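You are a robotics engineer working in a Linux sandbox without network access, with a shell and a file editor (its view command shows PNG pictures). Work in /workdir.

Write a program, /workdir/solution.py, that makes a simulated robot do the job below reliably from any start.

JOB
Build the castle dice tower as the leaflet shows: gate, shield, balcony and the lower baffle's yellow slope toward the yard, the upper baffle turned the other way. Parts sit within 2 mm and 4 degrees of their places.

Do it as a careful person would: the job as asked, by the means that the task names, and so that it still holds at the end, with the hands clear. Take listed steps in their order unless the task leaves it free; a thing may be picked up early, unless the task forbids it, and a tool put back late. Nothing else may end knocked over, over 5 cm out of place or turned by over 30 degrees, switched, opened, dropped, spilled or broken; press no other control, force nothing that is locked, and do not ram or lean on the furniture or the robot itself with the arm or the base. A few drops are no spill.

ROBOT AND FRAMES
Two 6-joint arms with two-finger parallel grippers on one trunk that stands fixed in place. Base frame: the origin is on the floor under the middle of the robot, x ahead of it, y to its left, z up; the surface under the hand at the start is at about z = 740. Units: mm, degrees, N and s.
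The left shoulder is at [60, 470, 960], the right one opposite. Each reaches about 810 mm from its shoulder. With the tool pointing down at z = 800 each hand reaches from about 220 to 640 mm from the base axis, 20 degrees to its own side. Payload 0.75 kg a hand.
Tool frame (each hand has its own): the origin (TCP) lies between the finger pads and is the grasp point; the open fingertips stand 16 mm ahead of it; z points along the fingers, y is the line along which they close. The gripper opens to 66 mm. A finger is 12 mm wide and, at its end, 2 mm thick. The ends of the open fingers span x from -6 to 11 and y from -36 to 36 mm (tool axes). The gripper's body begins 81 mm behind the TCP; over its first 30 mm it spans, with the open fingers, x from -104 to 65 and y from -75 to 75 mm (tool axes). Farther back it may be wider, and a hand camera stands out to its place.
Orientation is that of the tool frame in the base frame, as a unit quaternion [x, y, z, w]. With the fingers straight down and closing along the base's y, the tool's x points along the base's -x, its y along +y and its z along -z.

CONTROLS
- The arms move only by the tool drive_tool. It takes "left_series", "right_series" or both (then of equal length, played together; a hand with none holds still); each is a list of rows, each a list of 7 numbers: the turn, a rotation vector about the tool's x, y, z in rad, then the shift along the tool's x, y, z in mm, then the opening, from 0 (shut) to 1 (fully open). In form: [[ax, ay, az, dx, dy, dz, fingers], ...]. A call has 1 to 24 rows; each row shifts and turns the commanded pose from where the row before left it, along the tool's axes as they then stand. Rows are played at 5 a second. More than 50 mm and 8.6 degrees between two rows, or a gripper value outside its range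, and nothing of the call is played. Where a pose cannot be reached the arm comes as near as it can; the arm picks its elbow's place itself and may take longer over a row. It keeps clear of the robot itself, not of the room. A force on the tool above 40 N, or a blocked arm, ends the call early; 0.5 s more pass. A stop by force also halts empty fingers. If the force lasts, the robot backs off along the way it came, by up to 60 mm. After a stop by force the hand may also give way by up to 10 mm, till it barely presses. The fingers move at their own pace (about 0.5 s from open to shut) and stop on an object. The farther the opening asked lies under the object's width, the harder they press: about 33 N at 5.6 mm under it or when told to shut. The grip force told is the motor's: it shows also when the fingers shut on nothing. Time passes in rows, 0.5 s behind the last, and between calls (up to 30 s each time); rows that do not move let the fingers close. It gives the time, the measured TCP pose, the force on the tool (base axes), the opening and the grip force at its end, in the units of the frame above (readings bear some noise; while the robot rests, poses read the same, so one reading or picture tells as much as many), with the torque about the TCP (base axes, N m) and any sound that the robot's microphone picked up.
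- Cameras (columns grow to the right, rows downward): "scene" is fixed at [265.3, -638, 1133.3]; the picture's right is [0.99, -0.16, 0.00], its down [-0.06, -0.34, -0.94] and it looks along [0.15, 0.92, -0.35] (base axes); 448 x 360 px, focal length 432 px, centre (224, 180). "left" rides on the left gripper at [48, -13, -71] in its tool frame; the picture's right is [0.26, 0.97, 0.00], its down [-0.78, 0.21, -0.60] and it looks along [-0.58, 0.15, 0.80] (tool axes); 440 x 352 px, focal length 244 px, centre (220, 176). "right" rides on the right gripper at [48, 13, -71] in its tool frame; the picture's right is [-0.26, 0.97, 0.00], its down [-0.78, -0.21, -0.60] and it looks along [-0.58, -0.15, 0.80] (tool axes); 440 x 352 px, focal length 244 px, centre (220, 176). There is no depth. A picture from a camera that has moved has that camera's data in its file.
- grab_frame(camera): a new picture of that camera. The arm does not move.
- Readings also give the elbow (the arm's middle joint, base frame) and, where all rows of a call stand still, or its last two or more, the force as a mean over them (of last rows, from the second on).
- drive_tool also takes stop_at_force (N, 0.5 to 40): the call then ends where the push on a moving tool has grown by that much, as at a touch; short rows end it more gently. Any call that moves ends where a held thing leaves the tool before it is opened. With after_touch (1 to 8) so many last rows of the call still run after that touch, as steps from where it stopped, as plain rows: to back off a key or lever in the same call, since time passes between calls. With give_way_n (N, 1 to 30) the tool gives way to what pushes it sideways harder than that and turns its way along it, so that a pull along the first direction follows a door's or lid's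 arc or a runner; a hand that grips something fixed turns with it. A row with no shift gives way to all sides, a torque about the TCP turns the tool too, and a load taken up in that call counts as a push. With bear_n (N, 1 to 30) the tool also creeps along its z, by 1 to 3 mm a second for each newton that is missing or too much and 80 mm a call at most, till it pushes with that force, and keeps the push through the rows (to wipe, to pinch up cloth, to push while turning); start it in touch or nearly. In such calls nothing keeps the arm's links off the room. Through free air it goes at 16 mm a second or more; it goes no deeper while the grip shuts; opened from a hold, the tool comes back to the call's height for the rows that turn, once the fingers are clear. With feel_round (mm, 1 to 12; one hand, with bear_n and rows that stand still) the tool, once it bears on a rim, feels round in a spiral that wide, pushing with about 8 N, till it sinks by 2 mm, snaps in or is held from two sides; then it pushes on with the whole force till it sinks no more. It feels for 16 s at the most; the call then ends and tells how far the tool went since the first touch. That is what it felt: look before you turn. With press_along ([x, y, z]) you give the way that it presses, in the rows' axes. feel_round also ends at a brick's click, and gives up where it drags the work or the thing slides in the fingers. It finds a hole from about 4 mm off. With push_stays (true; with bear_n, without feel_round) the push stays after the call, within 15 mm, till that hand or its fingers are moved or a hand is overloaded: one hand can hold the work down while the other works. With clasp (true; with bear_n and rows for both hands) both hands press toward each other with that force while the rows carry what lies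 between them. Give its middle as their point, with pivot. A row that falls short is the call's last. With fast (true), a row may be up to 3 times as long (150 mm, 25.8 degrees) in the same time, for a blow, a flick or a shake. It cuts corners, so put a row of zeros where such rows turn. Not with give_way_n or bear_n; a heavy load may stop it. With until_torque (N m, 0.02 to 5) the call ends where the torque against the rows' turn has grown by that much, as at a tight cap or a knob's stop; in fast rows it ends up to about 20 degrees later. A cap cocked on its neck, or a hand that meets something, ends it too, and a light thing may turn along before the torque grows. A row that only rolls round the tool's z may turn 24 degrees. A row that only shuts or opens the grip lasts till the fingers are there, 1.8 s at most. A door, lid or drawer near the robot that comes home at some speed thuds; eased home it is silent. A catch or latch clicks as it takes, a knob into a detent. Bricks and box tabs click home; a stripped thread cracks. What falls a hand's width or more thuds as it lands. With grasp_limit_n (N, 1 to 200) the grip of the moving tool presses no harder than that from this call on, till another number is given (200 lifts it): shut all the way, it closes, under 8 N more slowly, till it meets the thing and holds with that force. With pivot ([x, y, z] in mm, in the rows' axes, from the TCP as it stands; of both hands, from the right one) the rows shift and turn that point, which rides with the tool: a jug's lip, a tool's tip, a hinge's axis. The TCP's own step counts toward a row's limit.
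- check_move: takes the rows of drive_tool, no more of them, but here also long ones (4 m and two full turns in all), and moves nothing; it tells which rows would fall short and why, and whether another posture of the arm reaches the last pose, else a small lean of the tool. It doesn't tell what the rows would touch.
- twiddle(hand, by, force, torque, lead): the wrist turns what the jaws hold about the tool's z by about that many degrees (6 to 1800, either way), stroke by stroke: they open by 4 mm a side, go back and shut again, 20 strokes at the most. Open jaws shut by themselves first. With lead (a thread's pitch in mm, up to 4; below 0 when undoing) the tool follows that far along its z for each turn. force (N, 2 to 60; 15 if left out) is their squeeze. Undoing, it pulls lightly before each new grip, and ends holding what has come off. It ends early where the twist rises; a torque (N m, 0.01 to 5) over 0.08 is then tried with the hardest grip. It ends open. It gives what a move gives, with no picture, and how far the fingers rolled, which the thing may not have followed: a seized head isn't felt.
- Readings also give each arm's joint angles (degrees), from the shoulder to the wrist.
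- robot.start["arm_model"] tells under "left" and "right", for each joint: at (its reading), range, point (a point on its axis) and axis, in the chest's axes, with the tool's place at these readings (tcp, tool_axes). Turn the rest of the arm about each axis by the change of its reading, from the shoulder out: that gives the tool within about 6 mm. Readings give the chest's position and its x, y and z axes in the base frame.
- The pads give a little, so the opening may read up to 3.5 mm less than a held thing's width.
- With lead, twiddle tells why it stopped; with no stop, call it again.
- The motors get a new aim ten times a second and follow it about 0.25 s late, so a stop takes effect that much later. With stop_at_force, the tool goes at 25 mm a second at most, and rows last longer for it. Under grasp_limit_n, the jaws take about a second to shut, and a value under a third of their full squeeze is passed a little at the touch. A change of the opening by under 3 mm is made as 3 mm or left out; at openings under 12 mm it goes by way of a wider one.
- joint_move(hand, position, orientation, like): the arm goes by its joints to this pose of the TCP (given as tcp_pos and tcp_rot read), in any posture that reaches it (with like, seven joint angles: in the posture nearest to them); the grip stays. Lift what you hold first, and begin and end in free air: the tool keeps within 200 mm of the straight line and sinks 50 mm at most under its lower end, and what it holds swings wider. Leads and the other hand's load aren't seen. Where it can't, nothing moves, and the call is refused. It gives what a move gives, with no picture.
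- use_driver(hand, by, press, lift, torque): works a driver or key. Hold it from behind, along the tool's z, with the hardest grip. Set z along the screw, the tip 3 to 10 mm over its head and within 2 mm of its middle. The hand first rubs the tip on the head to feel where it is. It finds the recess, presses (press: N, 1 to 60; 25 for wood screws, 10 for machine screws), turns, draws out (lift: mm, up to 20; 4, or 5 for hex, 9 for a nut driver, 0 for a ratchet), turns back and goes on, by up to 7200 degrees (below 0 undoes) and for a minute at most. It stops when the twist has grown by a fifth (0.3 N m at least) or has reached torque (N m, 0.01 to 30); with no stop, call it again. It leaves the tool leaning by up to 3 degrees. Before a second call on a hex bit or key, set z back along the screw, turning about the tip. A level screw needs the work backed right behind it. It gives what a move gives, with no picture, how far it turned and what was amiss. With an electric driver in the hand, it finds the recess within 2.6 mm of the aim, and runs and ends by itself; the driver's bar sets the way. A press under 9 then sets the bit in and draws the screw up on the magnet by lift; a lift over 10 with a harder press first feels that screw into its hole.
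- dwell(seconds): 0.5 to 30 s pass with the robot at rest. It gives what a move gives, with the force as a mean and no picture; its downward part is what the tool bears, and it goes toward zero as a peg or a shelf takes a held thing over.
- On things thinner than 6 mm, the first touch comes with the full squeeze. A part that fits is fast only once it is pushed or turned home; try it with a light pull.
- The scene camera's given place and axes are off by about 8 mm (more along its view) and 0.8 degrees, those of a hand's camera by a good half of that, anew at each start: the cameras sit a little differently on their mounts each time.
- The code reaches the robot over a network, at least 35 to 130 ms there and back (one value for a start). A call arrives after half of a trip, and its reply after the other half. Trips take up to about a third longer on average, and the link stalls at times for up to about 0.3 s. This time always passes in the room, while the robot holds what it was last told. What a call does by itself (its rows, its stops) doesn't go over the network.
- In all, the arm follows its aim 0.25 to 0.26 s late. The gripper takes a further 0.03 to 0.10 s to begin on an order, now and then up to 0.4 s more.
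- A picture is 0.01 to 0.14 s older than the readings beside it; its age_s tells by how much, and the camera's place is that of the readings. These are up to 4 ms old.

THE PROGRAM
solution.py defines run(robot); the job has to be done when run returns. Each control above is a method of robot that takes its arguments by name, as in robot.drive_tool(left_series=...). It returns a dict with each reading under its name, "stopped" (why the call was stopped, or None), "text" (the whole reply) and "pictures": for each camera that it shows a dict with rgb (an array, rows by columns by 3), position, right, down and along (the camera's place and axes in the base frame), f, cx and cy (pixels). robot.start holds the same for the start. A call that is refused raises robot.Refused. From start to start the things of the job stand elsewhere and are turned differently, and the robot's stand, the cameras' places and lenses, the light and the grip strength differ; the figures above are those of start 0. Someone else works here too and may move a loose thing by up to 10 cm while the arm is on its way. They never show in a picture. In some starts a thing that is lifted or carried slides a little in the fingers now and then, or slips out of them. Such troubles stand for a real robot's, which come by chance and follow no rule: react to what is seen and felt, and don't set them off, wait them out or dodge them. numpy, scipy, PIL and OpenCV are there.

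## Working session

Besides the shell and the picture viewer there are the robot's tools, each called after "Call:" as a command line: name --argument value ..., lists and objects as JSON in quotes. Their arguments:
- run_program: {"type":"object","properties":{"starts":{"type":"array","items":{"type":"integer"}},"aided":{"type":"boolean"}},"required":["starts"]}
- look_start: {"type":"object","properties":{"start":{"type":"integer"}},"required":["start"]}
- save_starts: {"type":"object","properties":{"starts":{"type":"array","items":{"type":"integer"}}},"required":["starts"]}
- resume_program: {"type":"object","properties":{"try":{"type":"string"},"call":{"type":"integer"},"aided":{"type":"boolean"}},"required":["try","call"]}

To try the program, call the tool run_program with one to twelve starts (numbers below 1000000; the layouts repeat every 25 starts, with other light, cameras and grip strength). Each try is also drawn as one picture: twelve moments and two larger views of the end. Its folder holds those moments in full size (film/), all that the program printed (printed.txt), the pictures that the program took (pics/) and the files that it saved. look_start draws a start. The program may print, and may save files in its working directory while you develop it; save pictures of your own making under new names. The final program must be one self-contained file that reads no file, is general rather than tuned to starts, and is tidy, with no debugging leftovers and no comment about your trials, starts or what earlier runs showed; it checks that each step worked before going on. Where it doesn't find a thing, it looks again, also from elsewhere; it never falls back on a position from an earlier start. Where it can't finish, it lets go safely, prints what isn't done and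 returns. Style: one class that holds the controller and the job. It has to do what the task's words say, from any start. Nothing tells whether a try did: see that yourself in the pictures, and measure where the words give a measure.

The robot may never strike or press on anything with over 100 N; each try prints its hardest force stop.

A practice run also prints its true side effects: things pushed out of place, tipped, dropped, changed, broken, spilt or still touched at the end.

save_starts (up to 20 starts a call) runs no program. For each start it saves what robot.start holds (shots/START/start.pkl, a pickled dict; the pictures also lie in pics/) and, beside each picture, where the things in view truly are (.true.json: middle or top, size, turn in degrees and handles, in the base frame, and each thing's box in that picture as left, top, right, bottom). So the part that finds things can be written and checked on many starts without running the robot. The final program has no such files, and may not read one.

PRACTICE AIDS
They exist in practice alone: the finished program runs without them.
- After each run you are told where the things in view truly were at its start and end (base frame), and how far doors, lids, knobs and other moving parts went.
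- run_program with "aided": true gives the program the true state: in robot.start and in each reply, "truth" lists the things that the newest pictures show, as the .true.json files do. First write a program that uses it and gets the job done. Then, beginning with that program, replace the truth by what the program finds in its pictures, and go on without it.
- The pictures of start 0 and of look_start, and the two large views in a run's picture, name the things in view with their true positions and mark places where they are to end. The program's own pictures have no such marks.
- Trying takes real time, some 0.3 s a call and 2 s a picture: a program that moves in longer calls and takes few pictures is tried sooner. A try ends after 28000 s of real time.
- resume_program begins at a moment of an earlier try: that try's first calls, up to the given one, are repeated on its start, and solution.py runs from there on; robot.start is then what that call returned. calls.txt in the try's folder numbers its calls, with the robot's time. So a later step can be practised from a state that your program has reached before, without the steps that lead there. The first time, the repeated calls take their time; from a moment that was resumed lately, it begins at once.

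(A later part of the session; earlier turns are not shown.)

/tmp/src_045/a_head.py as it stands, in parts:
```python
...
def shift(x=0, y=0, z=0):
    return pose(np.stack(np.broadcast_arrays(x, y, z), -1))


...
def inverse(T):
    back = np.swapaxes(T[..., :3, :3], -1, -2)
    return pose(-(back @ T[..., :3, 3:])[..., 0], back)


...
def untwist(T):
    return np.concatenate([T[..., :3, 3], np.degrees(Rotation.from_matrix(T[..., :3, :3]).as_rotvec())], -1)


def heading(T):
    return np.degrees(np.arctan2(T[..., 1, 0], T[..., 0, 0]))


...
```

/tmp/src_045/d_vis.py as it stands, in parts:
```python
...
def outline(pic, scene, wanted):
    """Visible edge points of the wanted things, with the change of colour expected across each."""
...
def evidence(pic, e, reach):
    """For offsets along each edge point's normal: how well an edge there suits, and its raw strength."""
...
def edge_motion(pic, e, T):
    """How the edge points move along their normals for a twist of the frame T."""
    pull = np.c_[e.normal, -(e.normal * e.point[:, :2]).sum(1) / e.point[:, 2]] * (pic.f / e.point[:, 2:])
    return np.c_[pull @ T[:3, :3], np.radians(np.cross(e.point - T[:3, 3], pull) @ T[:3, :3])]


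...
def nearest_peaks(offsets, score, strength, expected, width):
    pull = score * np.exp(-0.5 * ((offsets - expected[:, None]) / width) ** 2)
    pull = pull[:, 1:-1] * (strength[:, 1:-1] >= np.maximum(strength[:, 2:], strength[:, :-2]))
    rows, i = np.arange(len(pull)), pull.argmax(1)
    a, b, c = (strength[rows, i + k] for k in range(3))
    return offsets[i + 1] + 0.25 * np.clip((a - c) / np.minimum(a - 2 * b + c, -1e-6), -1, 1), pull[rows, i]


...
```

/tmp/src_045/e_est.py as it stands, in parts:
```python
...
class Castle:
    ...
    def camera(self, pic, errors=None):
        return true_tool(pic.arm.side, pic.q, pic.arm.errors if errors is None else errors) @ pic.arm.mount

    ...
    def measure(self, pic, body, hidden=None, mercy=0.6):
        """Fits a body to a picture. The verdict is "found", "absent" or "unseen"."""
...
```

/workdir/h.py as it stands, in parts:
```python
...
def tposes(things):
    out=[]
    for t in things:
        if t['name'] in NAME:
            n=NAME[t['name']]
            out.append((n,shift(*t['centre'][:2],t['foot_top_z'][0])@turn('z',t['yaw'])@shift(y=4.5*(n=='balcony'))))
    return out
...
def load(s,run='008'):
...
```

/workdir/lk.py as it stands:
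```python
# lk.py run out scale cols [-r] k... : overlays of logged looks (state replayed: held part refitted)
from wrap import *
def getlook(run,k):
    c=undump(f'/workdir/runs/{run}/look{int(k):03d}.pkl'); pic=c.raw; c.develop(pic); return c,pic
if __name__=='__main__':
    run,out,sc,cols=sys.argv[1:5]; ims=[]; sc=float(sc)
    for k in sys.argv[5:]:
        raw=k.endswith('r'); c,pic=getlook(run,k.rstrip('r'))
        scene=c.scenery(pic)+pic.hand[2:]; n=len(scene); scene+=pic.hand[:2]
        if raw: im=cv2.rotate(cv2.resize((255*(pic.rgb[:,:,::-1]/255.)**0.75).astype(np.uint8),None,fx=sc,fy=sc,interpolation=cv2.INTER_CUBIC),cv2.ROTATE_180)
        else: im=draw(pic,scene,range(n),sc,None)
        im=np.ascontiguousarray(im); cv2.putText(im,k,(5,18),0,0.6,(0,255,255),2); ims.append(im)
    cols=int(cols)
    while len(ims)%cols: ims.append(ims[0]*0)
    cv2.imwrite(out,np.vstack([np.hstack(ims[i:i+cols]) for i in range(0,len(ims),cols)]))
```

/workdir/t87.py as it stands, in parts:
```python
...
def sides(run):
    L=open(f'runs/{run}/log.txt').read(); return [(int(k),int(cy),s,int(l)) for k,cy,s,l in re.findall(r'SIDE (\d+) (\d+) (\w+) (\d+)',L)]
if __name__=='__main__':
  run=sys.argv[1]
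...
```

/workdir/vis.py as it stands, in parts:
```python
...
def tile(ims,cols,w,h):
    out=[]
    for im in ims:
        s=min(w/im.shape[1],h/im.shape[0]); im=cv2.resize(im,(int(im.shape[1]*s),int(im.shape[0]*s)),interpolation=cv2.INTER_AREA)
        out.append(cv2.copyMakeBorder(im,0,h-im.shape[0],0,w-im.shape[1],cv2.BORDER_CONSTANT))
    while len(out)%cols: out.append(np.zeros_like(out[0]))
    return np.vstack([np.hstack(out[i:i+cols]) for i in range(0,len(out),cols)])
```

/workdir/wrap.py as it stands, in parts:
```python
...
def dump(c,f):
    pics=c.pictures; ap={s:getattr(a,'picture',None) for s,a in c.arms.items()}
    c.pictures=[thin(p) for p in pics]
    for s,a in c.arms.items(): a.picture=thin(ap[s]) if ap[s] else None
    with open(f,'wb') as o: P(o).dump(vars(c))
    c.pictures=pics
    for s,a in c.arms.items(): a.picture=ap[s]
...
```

```bash
cd /workdir && for d in runs/047_*; do echo $d $(grep "TROUBLE\|TRUE\|WANT\|still" $d/log.txt | sed 's/^\[[^]]*\] //' | tr '\n' '|' | cut -c1-330); done; sed -n '/putting the turret/,$p' runs/047_start39/log.txt | grep -v "look[0-9]*$" | cut -c1-150 | head -70
```

```text
runs/047_start37 TRUE [ 1.08 -0.44]|WANT [ 0.22 -0.93]|TRUE [ 1.08 -0.44]|WANT [ 0. -0.]|TRUE [0.92 0.54]|
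runs/047_start38 still looking for: baffle|TRUE [0.72 0.75]|WANT [ 0.49 -1.11]|TRUE [ 0.36 -0.62]|WANT [-0. 0.]|TRUE [-0.14 0.25]|
runs/047_start39 TROUBLE the turret isn't where it was|TRUE [ 2.22 -1.27]|WANT [-1.24 -0.45]|TRUE [-1.06 0.23]|WANT [-0. 0.]|TRUE [-100.75 73.54]|
runs/047_start40 TRUE [-0.07 0.39]|WANT [0.51 0.9 ]|TRUE [0.76 1.53]|WANT [ 0. -0.]|TRUE [1.91 0.7 ]|
runs/047_start41 TRUE [0.35 0.56]|WANT [ 0.82 -1.35]|TRUE [ 1.68 -1.24]|WANT [-0. 0.]|TRUE [-0.63 0.38]|
runs/047_start42 TROUBLE the yard isn't where it was|TRUE [0.44 0.01]|WANT [ 0.47 -0.4 ]|TRUE [-0.56 -0. ]|WANT [-0. -0.]|TRUE [-0.56 -0. ]|
runs/047_start43 TROUBLE the yard isn't where it was|TRUE [-0.02 0.65]|WANT [-1.33 -0.72]|TRUE [-0.66 -0.12]|WANT [0. 0.]|TRUE [0.75 0.01]|
runs/047_start44 TROUBLE the yard slipped out of the right hand|TRUE [-0.46 -0.6 ]|WANT [0.89 0.44]|TRUE [1.34 0.73]|WANT [ 0. -0.]|TRUE [ 1.51 -0.26]|
runs/047_start45 TRUE [-0.92 0.54]|WANT [-0.79 -0.98]|TRUE [-2.06 -0.29]|WANT [-0. 0.]|TRUE [-1.08 -0.44]|
runs/047_start46 TRUE [-0.27 0.89]|WANT [-1.24 -1.47]|TRUE [-0.52 -1.33]|WANT [-0. -0.]|TRUE [ 0.08 -0.05]|
runs/047_start47 TRUE [ 0.54 -1. ]|WANT [0.96 0.04]|TRUE [ 1.54 -1.02]|WANT [ 0. -0.]|TRUE [0.58 0.99]|
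runs/047_start48 TRUE [1.62 0.21]|WANT [1.1 0.88]|TRUE [1.79 1.19]|WANT [ 0. -0.]|TRUE [0.63 0.38]|
[283 511s 958r] putting the turret on with the right hand
  [286 516s]      turret found 0.57 0.96 337 [ 0.03 -0.2   0.15 -0.25  0.25 -0.77]
  [287 518s]   settle 0 [-1.18  0.52 -0.6  -0.02 -0.15 -0.02] > [-1.18  0.52 -0.6  -0.02 -0.15 -0.02] 0.72
  [291 525s]   settle 3 [-2.53  0.26 -3.51 -0.02 -0.38 -0.17] > [ 0.49 -0.13  1.23  0.1   0.5  -0.24] 0.71
  [292 525s]      turret found 0.59 0.97 467 [-0.58 -0.1   0.3  -0.15  0.13 -0.54]
  [295 528s] look67 held 0.58 [ 0.24 -0.09 -0.7   2.66  0.55 -0.58]
  [298 534s] look68 held 0.57 [ 0.04  0.05 -0.12  0.04  0.04 -0.01]
  [298 534s]      yard found 0.46 0.86 3230 [-0.55  1.72  0.02  0.32  0.24  0.21]
  [301 538s] look69 held 0.57 [-0.   -0.01 -0.02  0.07 -0.15 -0.03]
  [301 538s]      yard found 0.46 0.87 2340 [-0.25  1.14 -0.38  0.36  0.19  0.23]
  [304 543s]   settle 3 [ 1.52  0.36  4.03  0.11 -0.47 -0.05] > [-0.12 -0.25  0.16  0.06  0.13 -0.41] 0.56
  [305 545s] standoff [-0.48 -0.64 -0.1  -0.48  0.95 -0.41]
  [306 545s] look70 held 0.52 [ 0.03 -0.02 -0.09  0.1  -0.02 -0.04]
  [306 545s]      yard found 0.47 0.85 2680 [-0.82  0.49  0.03  0.03  0.19 -0.22]
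  [306 545s] TRY turret
  [306 545s] standoff [-0.67 -0.99 -0.03 -0.58  0.88 -0.19]
  [309 550s]      yard found 0.49 0.86 2184 [-0.51  0.9   0.01  0.41  0.22 -0.04]
  [309 550s]      turret found 0.52 0.96 321 [-0.9  -0.84  0.44 -0.21  0.76 -0.02]
  [309 550s] standoff [-0.68 -0.49  0.32 -0.14  0.65  0.01]
  [312 554s]      yard found 0.48 0.91 5005 [-1.96  1.07 -0.05  0.3   0.69  0.36]
  [312 554s] SIDE 72 0 right 10
  [314 556s]      yard found 0.5 0.94 5337 [-2.45  1.2  -0.22  0.27  0.79  0.24]
  [314 556s] SIDE 73 0 right 20
  [316 558s]      yard found 0.52 0.95 5106 [-2.63  1.36  0.14  0.38  0.76  0.42]
  [316 558s] SIDE 74 0 right 30
  [318 560s]      yard found 0.53 0.97 4604 [-2.74  1.03 -0.49  0.25  0.61  0.28]
  [318 560s] SIDE 75 0 right 42
  [322 570s]      yard found 0.52 0.92 5913 [-1.78  1.05 -0.7   0.23  0.37 -0.33]
  [322 570s] SIDE 76 0 left 10
  [324 573s]      yard found 0.55 0.93 5710 [-1.45  0.57 -0.23  0.06  0.3  -0.21]
  [324 573s] SIDE 77 0 left 20
  [326 575s]      yard found 0.56 0.94 5392 [-2.04 -0.01 -0.27  0.08  0.22 -0.34]
  [326 575s] SIDE 78 0 left 30
  [328 577s]      yard found 0.57 0.96 4331 [-1.69 -0.5  -0.69  0.08  0.28 -0.44]
  [328 577s] SIDE 79 0 left 42
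[328 577s 1056r] TRUE [ 2.22 -1.27]
[328 577s 1056r] WANT [-1.24 -0.45]
  [331 584s]      yard found 0.48 0.84 4543 [-0.51  0.65 -0.26  0.25  0.18 -0.  ]
  [334 589s]   settle 2 [ 1.03  1.27  0.43 -0.2   0.35 -0.17] > [ 0.88  0.89  0.44  0.04  0.25 -0.34] 1.0
  [336 591s]      yard found 0.4 0.87 5793 [-0.61  0.3  -0.55  0.11  0.17 -0.05]
  [341 598s]   settle 5 [ 0.28  4.08 -0.38 -0.06  0.16 -0.19] > [0.26 0.4  0.84 0.07 0.71 0.06] 1.18
  [342 600s] gap 57.3
  [343 600s]      yard found 0.29 0.79 5684 [ 0.32  0.88 -0.36  0.28 -0.24 -0.06]
  [348 607s]   settle 5 [-0.83  0.    0.69  0.    0.    0.  ] > [-0.08 -1.06 -0.38  0.11  0.39 -0.  ] 2.72
  [349 607s]      yard found 0.31 0.77 5674 [-0.66  0.88  0.27  0.08  0.13 -0.17]
  [354 617s]      yard found 0.54 0.92 5769 [-0.65  0.03 -0.62 -0.19 -0.6   0.1 ]
  [354 617s] SIDE 84 1 left 10
  [356 619s]      yard found 0.56 0.94 5582 [ 0.15 -0.44 -0.53 -0.18 -0.48  0.09]
  [356 619s] SIDE 85 1 left 20
  [358 621s]      yard found 0.56 0.95 5430 [ 0.86 -0.74  0.1  -0.26 -0.52  0.05]
  [358 621s] SIDE 86 1 left 30
  [360 624s]      yard found 0.58 0.96 4371 [ 1.43 -0.87  0.38 -0.18 -0.44  0.1 ]
  [360 624s] SIDE 87 1 left 42
  [364 634s]      yard found 0.5 0.92 5033 [-0.07  0.17  0.06 -0.1  -0.48  0.01]
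  [364 634s] SIDE 88 1 right 10
  [366 636s]      yard found 0.52 0.96 5471 [-0.08  0.82 -0.1   0.04 -0.36 -0.07]
  [366 636s] SIDE 89 1 right 20
  [368 638s]      yard found 0.55 0.95 5235 [ 0.27  1.18  0.05  0.07 -0.32  0.11]
  [368 638s] SIDE 90 1 right 30
  [370 641s]      yard found 0.56 0.96 4639 [ 0.02 -0.31 -0.71 -0.18 -0.19  0.08]
  [370 641s] SIDE 91 1 right 42
[370 641s 1198r] TRUE [-1.06  0.23]
[370 641s 1198r] WANT [-0.  0.]
  [374 651s]      yard found 0.49 0.85 4496 [-0.66 -0.04 -0.09 -0.21 -0.28  0.12]
  [378 658s]   settle 3 [ 0.18  0.2   3.23  0.09  0.45 -0.08] > [-0.2   0.76  0.82 -0.06  0.46 -0.56] 0.87
  [380 660s]      yard found 0.46 0.85 5246 [ 0.5  -0.04 -0.34 -0.13 -0.69  0.05]
  [386 669s]   settle 6 [ -1.83   3.3  -11.    -0.61  -0.78   0.09] > [ 1.76 -0.08  2.56  0.33  0.93 -0.06] 1.37
  [387 670s] gap 5.9
  [388 670s]      yard absent 0.3 0.15 3993 [ 1.84  0.44  0.57 -0.13  0.04 -0.07]
  [388 670s]   settle 0 [0.22 0.01 0.7  0.   0.   0.  ] > [0.22 0.01 0.7  0.   0.   0.  ] 0.9
```

```bash
cd /workdir && python lk.py 047_start39 /tmp/a.png 1.3 3 92 93r 94r; for d in runs/047_*; do grep -B1 " gap " $d/log.txt | grep settle | cut -c1-130; done
```

```text
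  [380 648s]   settle 1 [ 0.74  0.29  1.43 -0.18  0.22  0.15] > [-0.89  0.05  0.15 -0.04 -0.12 -0.26] 0.73
  [420 711s]   settle 4 [-0.52 -1.45 -0.11  0.11  0.06  0.11] > [-2.29  0.   -0.62 -0.39 -0.07  0.11] 0.89
  [317 557s]   settle 2 [ 2.5   0.18  3.43 -0.11  0.44 -0.  ] > [ 1.48 -0.21 -0.51  0.13  0.02  0.01] 0.76
  [359 618s]   settle 6 [ 2.46  1.36  3.4  -0.27  0.45  0.17] > [ 1.61 -0.73 -1.11  0.33  0.05  0.2 ] 2.06
  [341 598s]   settle 5 [ 0.28  4.08 -0.38 -0.06  0.16 -0.19] > [0.26 0.4  0.84 0.07 0.71 0.06] 1.18
  [386 669s]   settle 6 [ -1.83   3.3  -11.    -0.61  -0.78   0.09] > [ 1.76 -0.08  2.56  0.33  0.93 -0.06] 1.37
  [409 684s]   settle 1 [ 2.    1.58  3.2  -0.22  0.37 -0.05] > [-0.36 -0.06  1.84  0.21 -0.32  0.02] 0.8
  [450 742s]   settle 4 [-0.03  1.12  1.59 -0.15  0.12  0.17] > [-0.38  0.34  0.21 -0.13 -0.45 -0.  ] 0.92
  [343 584s]   settle 4 [-1.54  1.5   2.87 -0.06 -0.05 -0.11] > [ 2.32  0.04  0.7  -0.25  0.54 -0.11] 0.96
  [387 651s]   settle 5 [ 0.44 -0.92  1.41  0.09  0.19  0.32] > [-1.1   0.42  0.55 -0.26 -0.1  -0.16] 1.2
  [378 644s]   settle 5 [-0.57 -0.62  1.11  0.17  0.18  0.1 ] > [ 0.6   0.2   2.53  0.01  0.02 -0.07] 1.16
  [416 702s]   settle 4 [-1.2  -1.91  0.05  0.16  0.06  0.26] > [ 1.04 -0.21  0.75 -0.09  0.15  0.01] 0.71
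  [451 794s]   settle 3 [-0.31 -1.41  0.17  0.11 -0.2   0.11] > [ 1.78  0.14  1.42 -0.26  0.1  -0.04] 0.91
  [494 859s]   settle 5 [-0.32  0.75 -0.95  0.09 -0.05  0.22] > [ 0.44 -0.41 -0.18  0.23  0.26 -0.18] 1.16
  [329 562s]   settle 4 [ 0.25 -1.01  1.71 -0.11  0.01  0.48] > [-0.22  0.06  1.05 -0.15 -0.22 -0.1 ] 0.55
  [367 620s]   settle 1 [-0.24  1.41 -0.17 -0.09  0.15 -0.25] > [ 0.98  0.33 -0.07 -0.09  0.15  0.22] 1.04
  [352 615s]   settle 6 [-0.95  1.04  2.93  0.   -0.09  0.62] > [-0.35  0.88 -1.86  0.27 -0.3   0.21] 2.38
  [393 678s]   settle 6 [ 0.32  2.12 -0.1  -0.07  0.06 -0.07] > [ 3.08  0.58  2.44 -0.02 -0.42  0.02] 2.04
  [337 569s]   settle 4 [-1.05  1.37 -2.21  0.13 -0.26  0.19] > [-1.25 -0.29 -0.72  0.46  0.27  0.06] 0.97
  [372 623s]   settle 3 [ 2.7  -1.16 -0.09 -0.21  0.12 -0.05] > [-0.15  0.24 -0.58 -0.68 -0.5   0.05] 0.87
  [317 549s]   settle 1 [ 0.67 -0.88  1.4   0.33  0.2  -0.03] > [ 0.43 -0.35  0.22  0.1   0.08 -0.14] 0.95
  [356 612s]   settle 1 [-0.36  1.4  -2.75 -0.17 -0.12 -0.07] > [ 0.09  0.29 -1.57 -0.06 -0.   -0.07] 0.97
  [404 680s]   settle 0 [ 0.79 -0.17  1.11 -0.08  0.19  0.21] > [ 0.79 -0.17  1.11 -0.08  0.19  0.21] 0.87
  [442 737s]   settle 5 [-0.54 -4.19  0.26  0.1  -0.18  0.3 ] > [-0.08  0.29  1.02 -0.16  0.05 -0.1 ] 0.86
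```

View /tmp/a.png

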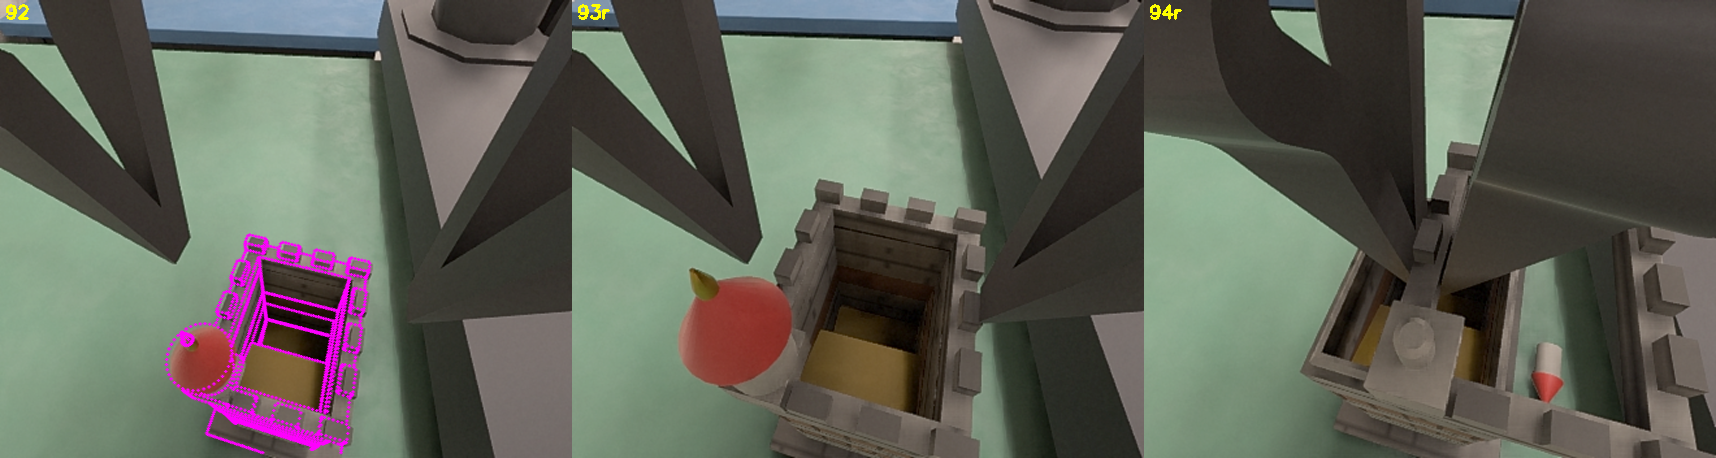

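```bash
cd /workdir && cat > t88.py <<'E'
from t87 import *
from multiprocessing import Pool
def truth_off(tr):
    """offsets (x,y,yaw) of gate..turret in the yard frame, from rounded truth"""
    P=tposes(tr); Y=dict(P)['yard']; rows=[];b=[]
    def add(k,T,p,yaw=True):
        d=untwist(inverse(Y@shift(p[0],p[1]+32))@T); d[5]=(heading(inverse(Y)@T)+90)%180-90
        M=np.array([[1,0,-np.radians(p[1])],[0,1,np.radians(p[0])],[0,0,1]])
        for i in range(2+yaw):
            rows.append(np.concatenate([M[i]*(j<=k) for j in range(8)])); b.append(d[[0,1,5]][i])
    add(0,Y,(0,-32))
    for k,(kind,place) in enumerate(STEPS[1:],1):
        for n,T in P:
            if n==kind and abs(T[2,3]-740-place[2,3])<3: add(k,T,(21,27) if k==7 else (0,0),k<7)
    if not any(n=='crown' and abs(T[2,3]-884)<3 for n,T in P): return None
    A=np.array(rows); S=np.zeros((24,24)); S[:3,:3]=np.eye(3)*9; S[3:,3:]=np.kron(np.eye(7)*0.24**2+0.12**2,np.eye(3))
    x=S@A.T@np.linalg.solve(A@S@A.T+np.eye(len(A))/12,b); o=x[3:].reshape(7,3).cumsum(0)
    o[6,:2]+=np.radians(o[6,2])*np.array([-27,21]); return o
def prep(a):
    run,k,cy,s,l=a; c,pic=getlook(run,k); t=truth_off(c.truth)
    if t is None: return None
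    tw=c.tower; m=c.measure(pic,tw)
    if m.verdict!='found': print(a,m.verdict); return None
    T0=inverse(c.camera(pic))@tw.T; T=m.fit.T
    e=outline(pic,[(MODELS['yard'],T)]+[(MODELS[k],T@p) for k,p in STEPS]+pic.hand,[0,*range(2,9)])
    AX=shift(y=RIM_Y); return Bag(run=run,k=k,cy=cy,side=s,lean=l,t=t,mo=edge_motion(pic,e,T@AX),ev=evidence(pic,e,5),e=e,mean=untwist(inverse(T@AX)@T0@AX),T=T,rigid=m.offset,R=tw.T[:2,:2])
if __name__=='__main__':
    J=[(d[5:],*s) for d in sorted(glob.glob('runs/04[67]_*')) for s in sides(d[5:])]
    pickle.dump([r for r in Pool(2).map(prep,J) if r],open('/tmp/side.pkl','wb'))
E
time python t88.py; cat > t89.py <<'E'
from t88 import *
R=pickle.load(open('/tmp/side.pkl','rb')); G={}
for r in R: G.setdefault((r.run,r.cy),[]).append(r)
def solve(rs,W,tilt,common=0.15,own=0.25,swell=0):
    n=len(rs); N=7*n+21; S=np.zeros((N,N)); S[:21,:21]=np.kron(np.eye(7)*own**2+common**2,np.eye(3)); S[21:,21:]=np.diag(np.tile([2,2,2,tilt,tilt,1,swell+1e-4],n)**2)
    prior=np.linalg.inv(S); mean=np.r_[np.zeros(21),*[np.r_[r.mean,0] for r in rs]]; d=np.zeros(N)
    As=[np.hstack([r.mo[:,[0,1,5]]*(r.e.thing>=k)[:,None] for k in range(2,9)]+[np.c_[r.mo,np.sign(r.e.hue[:,0])]*(q is r) for q in rs]) for r in rs]
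    for width in (1.5,1.2,0.9,0.7):
        I,p=prior.copy(),prior@mean
        for r,A in zip(rs,As):
            at,found=nearest_peaks(*r.ev,A@d,width); w=A.T*(found*r.e.weight/W); I+=w@A; p+=w@at
        d=np.linalg.solve(I,p)
    o=d[:21].reshape(7,3).cumsum(0); o[6,:2]+=np.radians(o[6,2])*np.array([-27,21]); return o
def score(leans,*a,**k):
    E=np.array([solve([r for r in g if r.lean in leans],*a,**k) for g in G.values()]); T=np.array([g[0].t for g in G.values()]); D=E-T
    print(leans,a,k,'crown',D[:,5].mean(0),D[:,5].std(0),'turret',D[:,6,:2].mean(0),D[:,6,:2].std(0),'slope',((E[:,5]*T[:,5]).sum(0)/(E[:,5]**2).sum(0)))
    return E,T
if __name__=='__main__':
  print(len(G),np.array([g[0].t for g in G.values()])[:,5].std(0))
  for leans in ((10,),(20,),(30,),(42,45),(10,30),(10,20,30,42)):
    for W,tilt in((20,0.1),(5,0.05),(5,0.2),(5,1)): score(leans,W,tilt)
E
python t89.py
```

```text
38 [0.86 0.69 0.43]
(10,) (20, 0.1) {} crown [-0.27  0.21 -0.09] [0.52 0.33 0.31] turret [-0.27  0.21] [0.62 0.43] slope [1.1  0.91 1.07]
(10,) (5, 0.05) {} crown [-0.28  0.23 -0.01] [0.49 0.33 0.32] turret [-0.22  0.13] [0.63 0.45] slope [1.03 0.86 0.98]
(10,) (5, 0.2) {} crown [-0.32  0.21 -0.01] [0.55 0.34 0.32] turret [-0.26  0.1 ] [0.69 0.48] slope [1.36 1.01 0.99]
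(10,) (5, 1) {} crown [-0.37  0.19 -0.01] [0.69 0.43 0.33] turret [-0.32  0.07] [0.85 0.59] slope [1.65 1.03 0.99]
(20,) (20, 0.1) {} crown [-0.25  0.12 -0.11] [0.4  0.27 0.34] turret [-0.22  0.13] [0.54 0.38] slope [1.11 1.05 0.82]
(20,) (5, 0.05) {} crown [-0.25  0.14 -0.05] [0.38 0.25 0.36] turret [-0.11  0.04] [0.55 0.38] slope [1.01 1.   0.75]
(20,) (5, 0.2) {} crown [-0.3   0.05 -0.05] [0.42 0.29 0.35] turret [-0.16 -0.07] [0.59 0.4 ] slope [1.28 1.14 0.79]
(20,) (5, 1) {} crown [-0.33  0.   -0.05] [0.52 0.37 0.35] turret [-0.2  -0.13] [0.7  0.48] slope [1.43 1.07 0.8 ]
(30,) (20, 0.1) {} crown [-0.24  0.   -0.12] [0.44 0.26 0.34] turret [-0.21 -0.  ] [0.51 0.35] slope [1.05 0.99 0.92]
(30,) (5, 0.05) {} crown [-0.25 -0.   -0.05] [0.44 0.27 0.36] turret [-0.09 -0.09] [0.53 0.36] slope [0.94 0.92 0.83]
(30,) (5, 0.2) {} crown [-0.31 -0.09 -0.04] [0.38 0.21 0.36] turret [-0.17 -0.2 ] [0.46 0.29] slope [1.21 1.04 0.87]
(30,) (5, 1) {} crown [-0.34 -0.13 -0.04] [0.39 0.25 0.36] turret [-0.21 -0.26] [0.47 0.32] slope [1.38 1.01 0.87]
(42, 45) (20, 0.1) {} crown [-0.26  0.03 -0.16] [0.44 0.3  0.36] turret [-0.25  0.04] [0.49 0.36] slope [1.09 1.04 0.72]
(42, 45) (5, 0.05) {} crown [-0.26  0.03 -0.08] [0.46 0.32 0.36] turret [-0.14 -0.05] [0.52 0.37] slope [0.94 0.95 0.81]
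(42, 45) (5, 0.2) {} crown [-0.35  0.03 -0.07] [0.41 0.24 0.35] turret [-0.26 -0.06] [0.45 0.33] slope [1.22 1.05 0.84]
(42, 45) (5, 1) {} crown [-0.41  0.03 -0.07] [0.43 0.28 0.35] turret [-0.32 -0.06] [0.48 0.38] slope [1.36 1.01 0.84]
(10, 30) (20, 0.1) {} crown [-0.27  0.1  -0.09] [0.41 0.25 0.32] turret [-0.19  0.03] [0.52 0.35] slope [1.05 0.98 0.98]
(10, 30) (5, 0.05) {} crown [-0.29  0.11 -0.02] [0.41 0.25 0.34] turret [-0.13 -0.04] [0.52 0.35] slope [0.98 0.94 0.88]
(10, 30) (5, 0.2) {} crown [-0.32  0.01 -0.01] [0.4  0.23 0.34] turret [-0.16 -0.17] [0.51 0.32] slope [1.26 1.08 0.89]
(10, 30) (5, 1) {} crown [-0.35 -0.05 -0.01] [0.45 0.28 0.35] turret [-0.2  -0.24] [0.57 0.37] slope [1.53 1.06 0.88]
(10, 20, 30, 42) (20, 0.1) {} crown [-0.28  0.11 -0.06] [0.39 0.25 0.33] turret [-0.15  0.  ] [0.51 0.35] slope [1.04 0.99 0.93]
(10, 20, 30, 42) (5, 0.05) {} crown [-0.29  0.11 -0.  ] [0.38 0.25 0.35] turret [-0.09 -0.05] [0.5  0.35] slope [0.97 0.97 0.83]
(10, 20, 30, 42) (5, 0.2) {} crown [-0.32  0.02  0.  ] [0.37 0.23 0.35] turret [-0.12 -0.17] [0.49 0.32] slope [1.22 1.07 0.83]
(10, 20, 30, 42) (5, 1) {} crown [-0.34 -0.04  0.01] [0.42 0.28 0.35] turret [-0.15 -0.24] [0.55 0.36] slope [1.44 1.04 0.82]
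real	1m23.191s
user	2m34.680s
sys	0m3.093s
```

```bash
cd /workdir && ls && cat cfg.json && cat stub.py && cat drive_std.py && echo ---- && cat drive_lean.py && wc -l src/*.py && diff -q castle.py /tmp/castle_045.py
```

```text
__pycache__
ba.py
ba2.py
ba3.py
castle.py
cfg.json
coll.py
crop.py
desc.py
dev.py
drive.py
drive_job.py
drive_lean.py
drive_normal.py
drive_std.py
e1.py
e2.py
e3.py
e4.py
e5.py
e6.py
e7.py
e8.py
e9.py
ed.py
fing.py
h.py
lk.py
mk.sh
mont.py
oldcastle.py
pics
plan.py
rep.py
runs
shapes.py
sheet.py
shots
show.py
show.sh
slides.py
sm.sh
solution.py
src
start0
stub.py
survey_solution.py
t1.py
t10.py
t11.py
t12.py
t13.py
t14.py
t15.py
t16.py
t17.py
t18.py
t19.py
t2.py
t20.py
t21.py
t22.py
t23.py
t24.py
t25.py
t26.py
t27.py
t28.py
t29.py
t3.py
t30.py
t31.py
t32.py
t33.py
t34.py
t35.py
t36.py
t37.py
t38.py
t39.py
t4.py
t40.py
t41.py
t42.py
t43.py
t44.py
t5.py
t50.py
t51.py
t52.py
t53.py
t54.py
t55.py
t56.py
t57.py
t58.py
t59.py
t6.py
t60.py
t61.py
t7.py
t70.py
t71.py
t72.py
t73.py
t74.py
t75.py
t76.py
t77.py
t78.py
t8.py
t80.py
t81.py
t82.py
t83.py
t84.py
t85.py
t86.py
t87.py
t88.py
t89.py
t9.py
tmp
tries.py
vars.py
vis.py
wrap.py
{"actions":70,"troubles":10,"resume":"","repeat":0,"cycles":3}
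import sys; sys.path.insert(0,'/workdir')
from wrap import run
if not c.resumed: c.begin()
c.note('found '+' '.join(f"{b.kind}({b.T[0,3]:.0f},{b.T[1,3]:.0f},{heading(b.T):.0f};{b.lead:.0f})" for b in c.bodies))
tr=0
for i in range(cfg['actions']):
    if c.done() or any(len(b.members)>=cfg.get('until',99) for b in c.bodies): break
    try: c.advance()
    except Trouble as t:
        c.note('TROUBLE '+str(t)); tr+=1+3*('t find' in str(t))
        if tr>=cfg.get('troubles',3): break
----
exec(open('/workdir/drive_std.py').read())
POSES=[(30,10,190,50),(30,20,170,45),(30,30,150,40),(50,42,130,35)]
def views():
    for arm in sorted(c.arms.values(),key=lambda a:a.parked):
        for h,lean,dist,swing in POSES:
            T=pose(apply(c.tower.T,[0,RIM_Y,h]))@turn('z',-swing*np.sign(SHOULDERS[arm.side][1]))@DOWN@turn('y',-lean)@shift(z=-dist)
            if c.can_take(arm,T@shift(z=np.array([0,10])),66,c.obstacles()):
                try:
                    c.set_fingers(arm,66); c.travel(arm,T); c.observe(c.look(arm),c.tower); c.trace('SIDE',c.k,cycle,arm.side,lean)
                except Trouble as t: c.note('TROUBLE '+str(t))
def shove(d):
    tower=c.tower; place=STEPS[-2][1]
    arm,grip=next(c.ways_to_take('crown',tower.T@place,FITTING_GRIPS['crown'],[]))
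    c.set_fingers(arm,66); c.travel(arm,tower.T@place@grip.approach@shift(z=-BACK_OFF)); c.sight(arm,tower); arm.engaged=True
    c.glide(arm,tower.T@place@grip.approach@shift(z=-25)); c.settle(arm,tower.T@place@grip.approach@shift(z=-25),np.eye(4),np.array([1.5,1.2,2.5,1.5,1.5,1.5]),3)
    c.glide(arm,tower.T@place@grip.approach); c.loosen(tower,ON_TABLE*1.5); c.sight(arm,tower)
    c.settle(arm,tower.T@place@shift(x=d[0])@grip.approach,PADS,np.array([3,0.4,2.5,1.5,1.5,0.4]),6)
    c.set_fingers(arm,0); c.trace('gap',arm.gap); c.observe(c.look(arm),tower)
    T=pose(tower.T[:3,:3]@[0,d[1],0.7])@c.tool(arm)
    c.settle(arm,T,PADS,np.array([0.4,0.4,1,1,1,0.5]),5,False); c.observe(c.look(arm),tower)
    c.set_fingers(arm,66); c.withdraw(arm)
def off():
    ks=dict(tposes(c.robot.truth)); return (inverse(ks['yard'])@ks['crown'])[:2,3]-[0,32]
if c.done():
  for cycle in range(cfg.get('cycles',3)):
    views(); o=off(); c.note(f'TRUE {o}')
    if cycle<cfg.get('cycles',3)-1:
        want=np.random.uniform(-1.5,1.5,2)*(cycle%2==0); c.note(f'WANT {want}'); shove(want-o)
    68 src/a_head.py
   183 src/b_shapes.py
   161 src/c_kin.py
   279 src/d_vis.py
   334 src/e_est.py
   315 src/f_move.py
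   594 src/g_job.py
  1934 total
```

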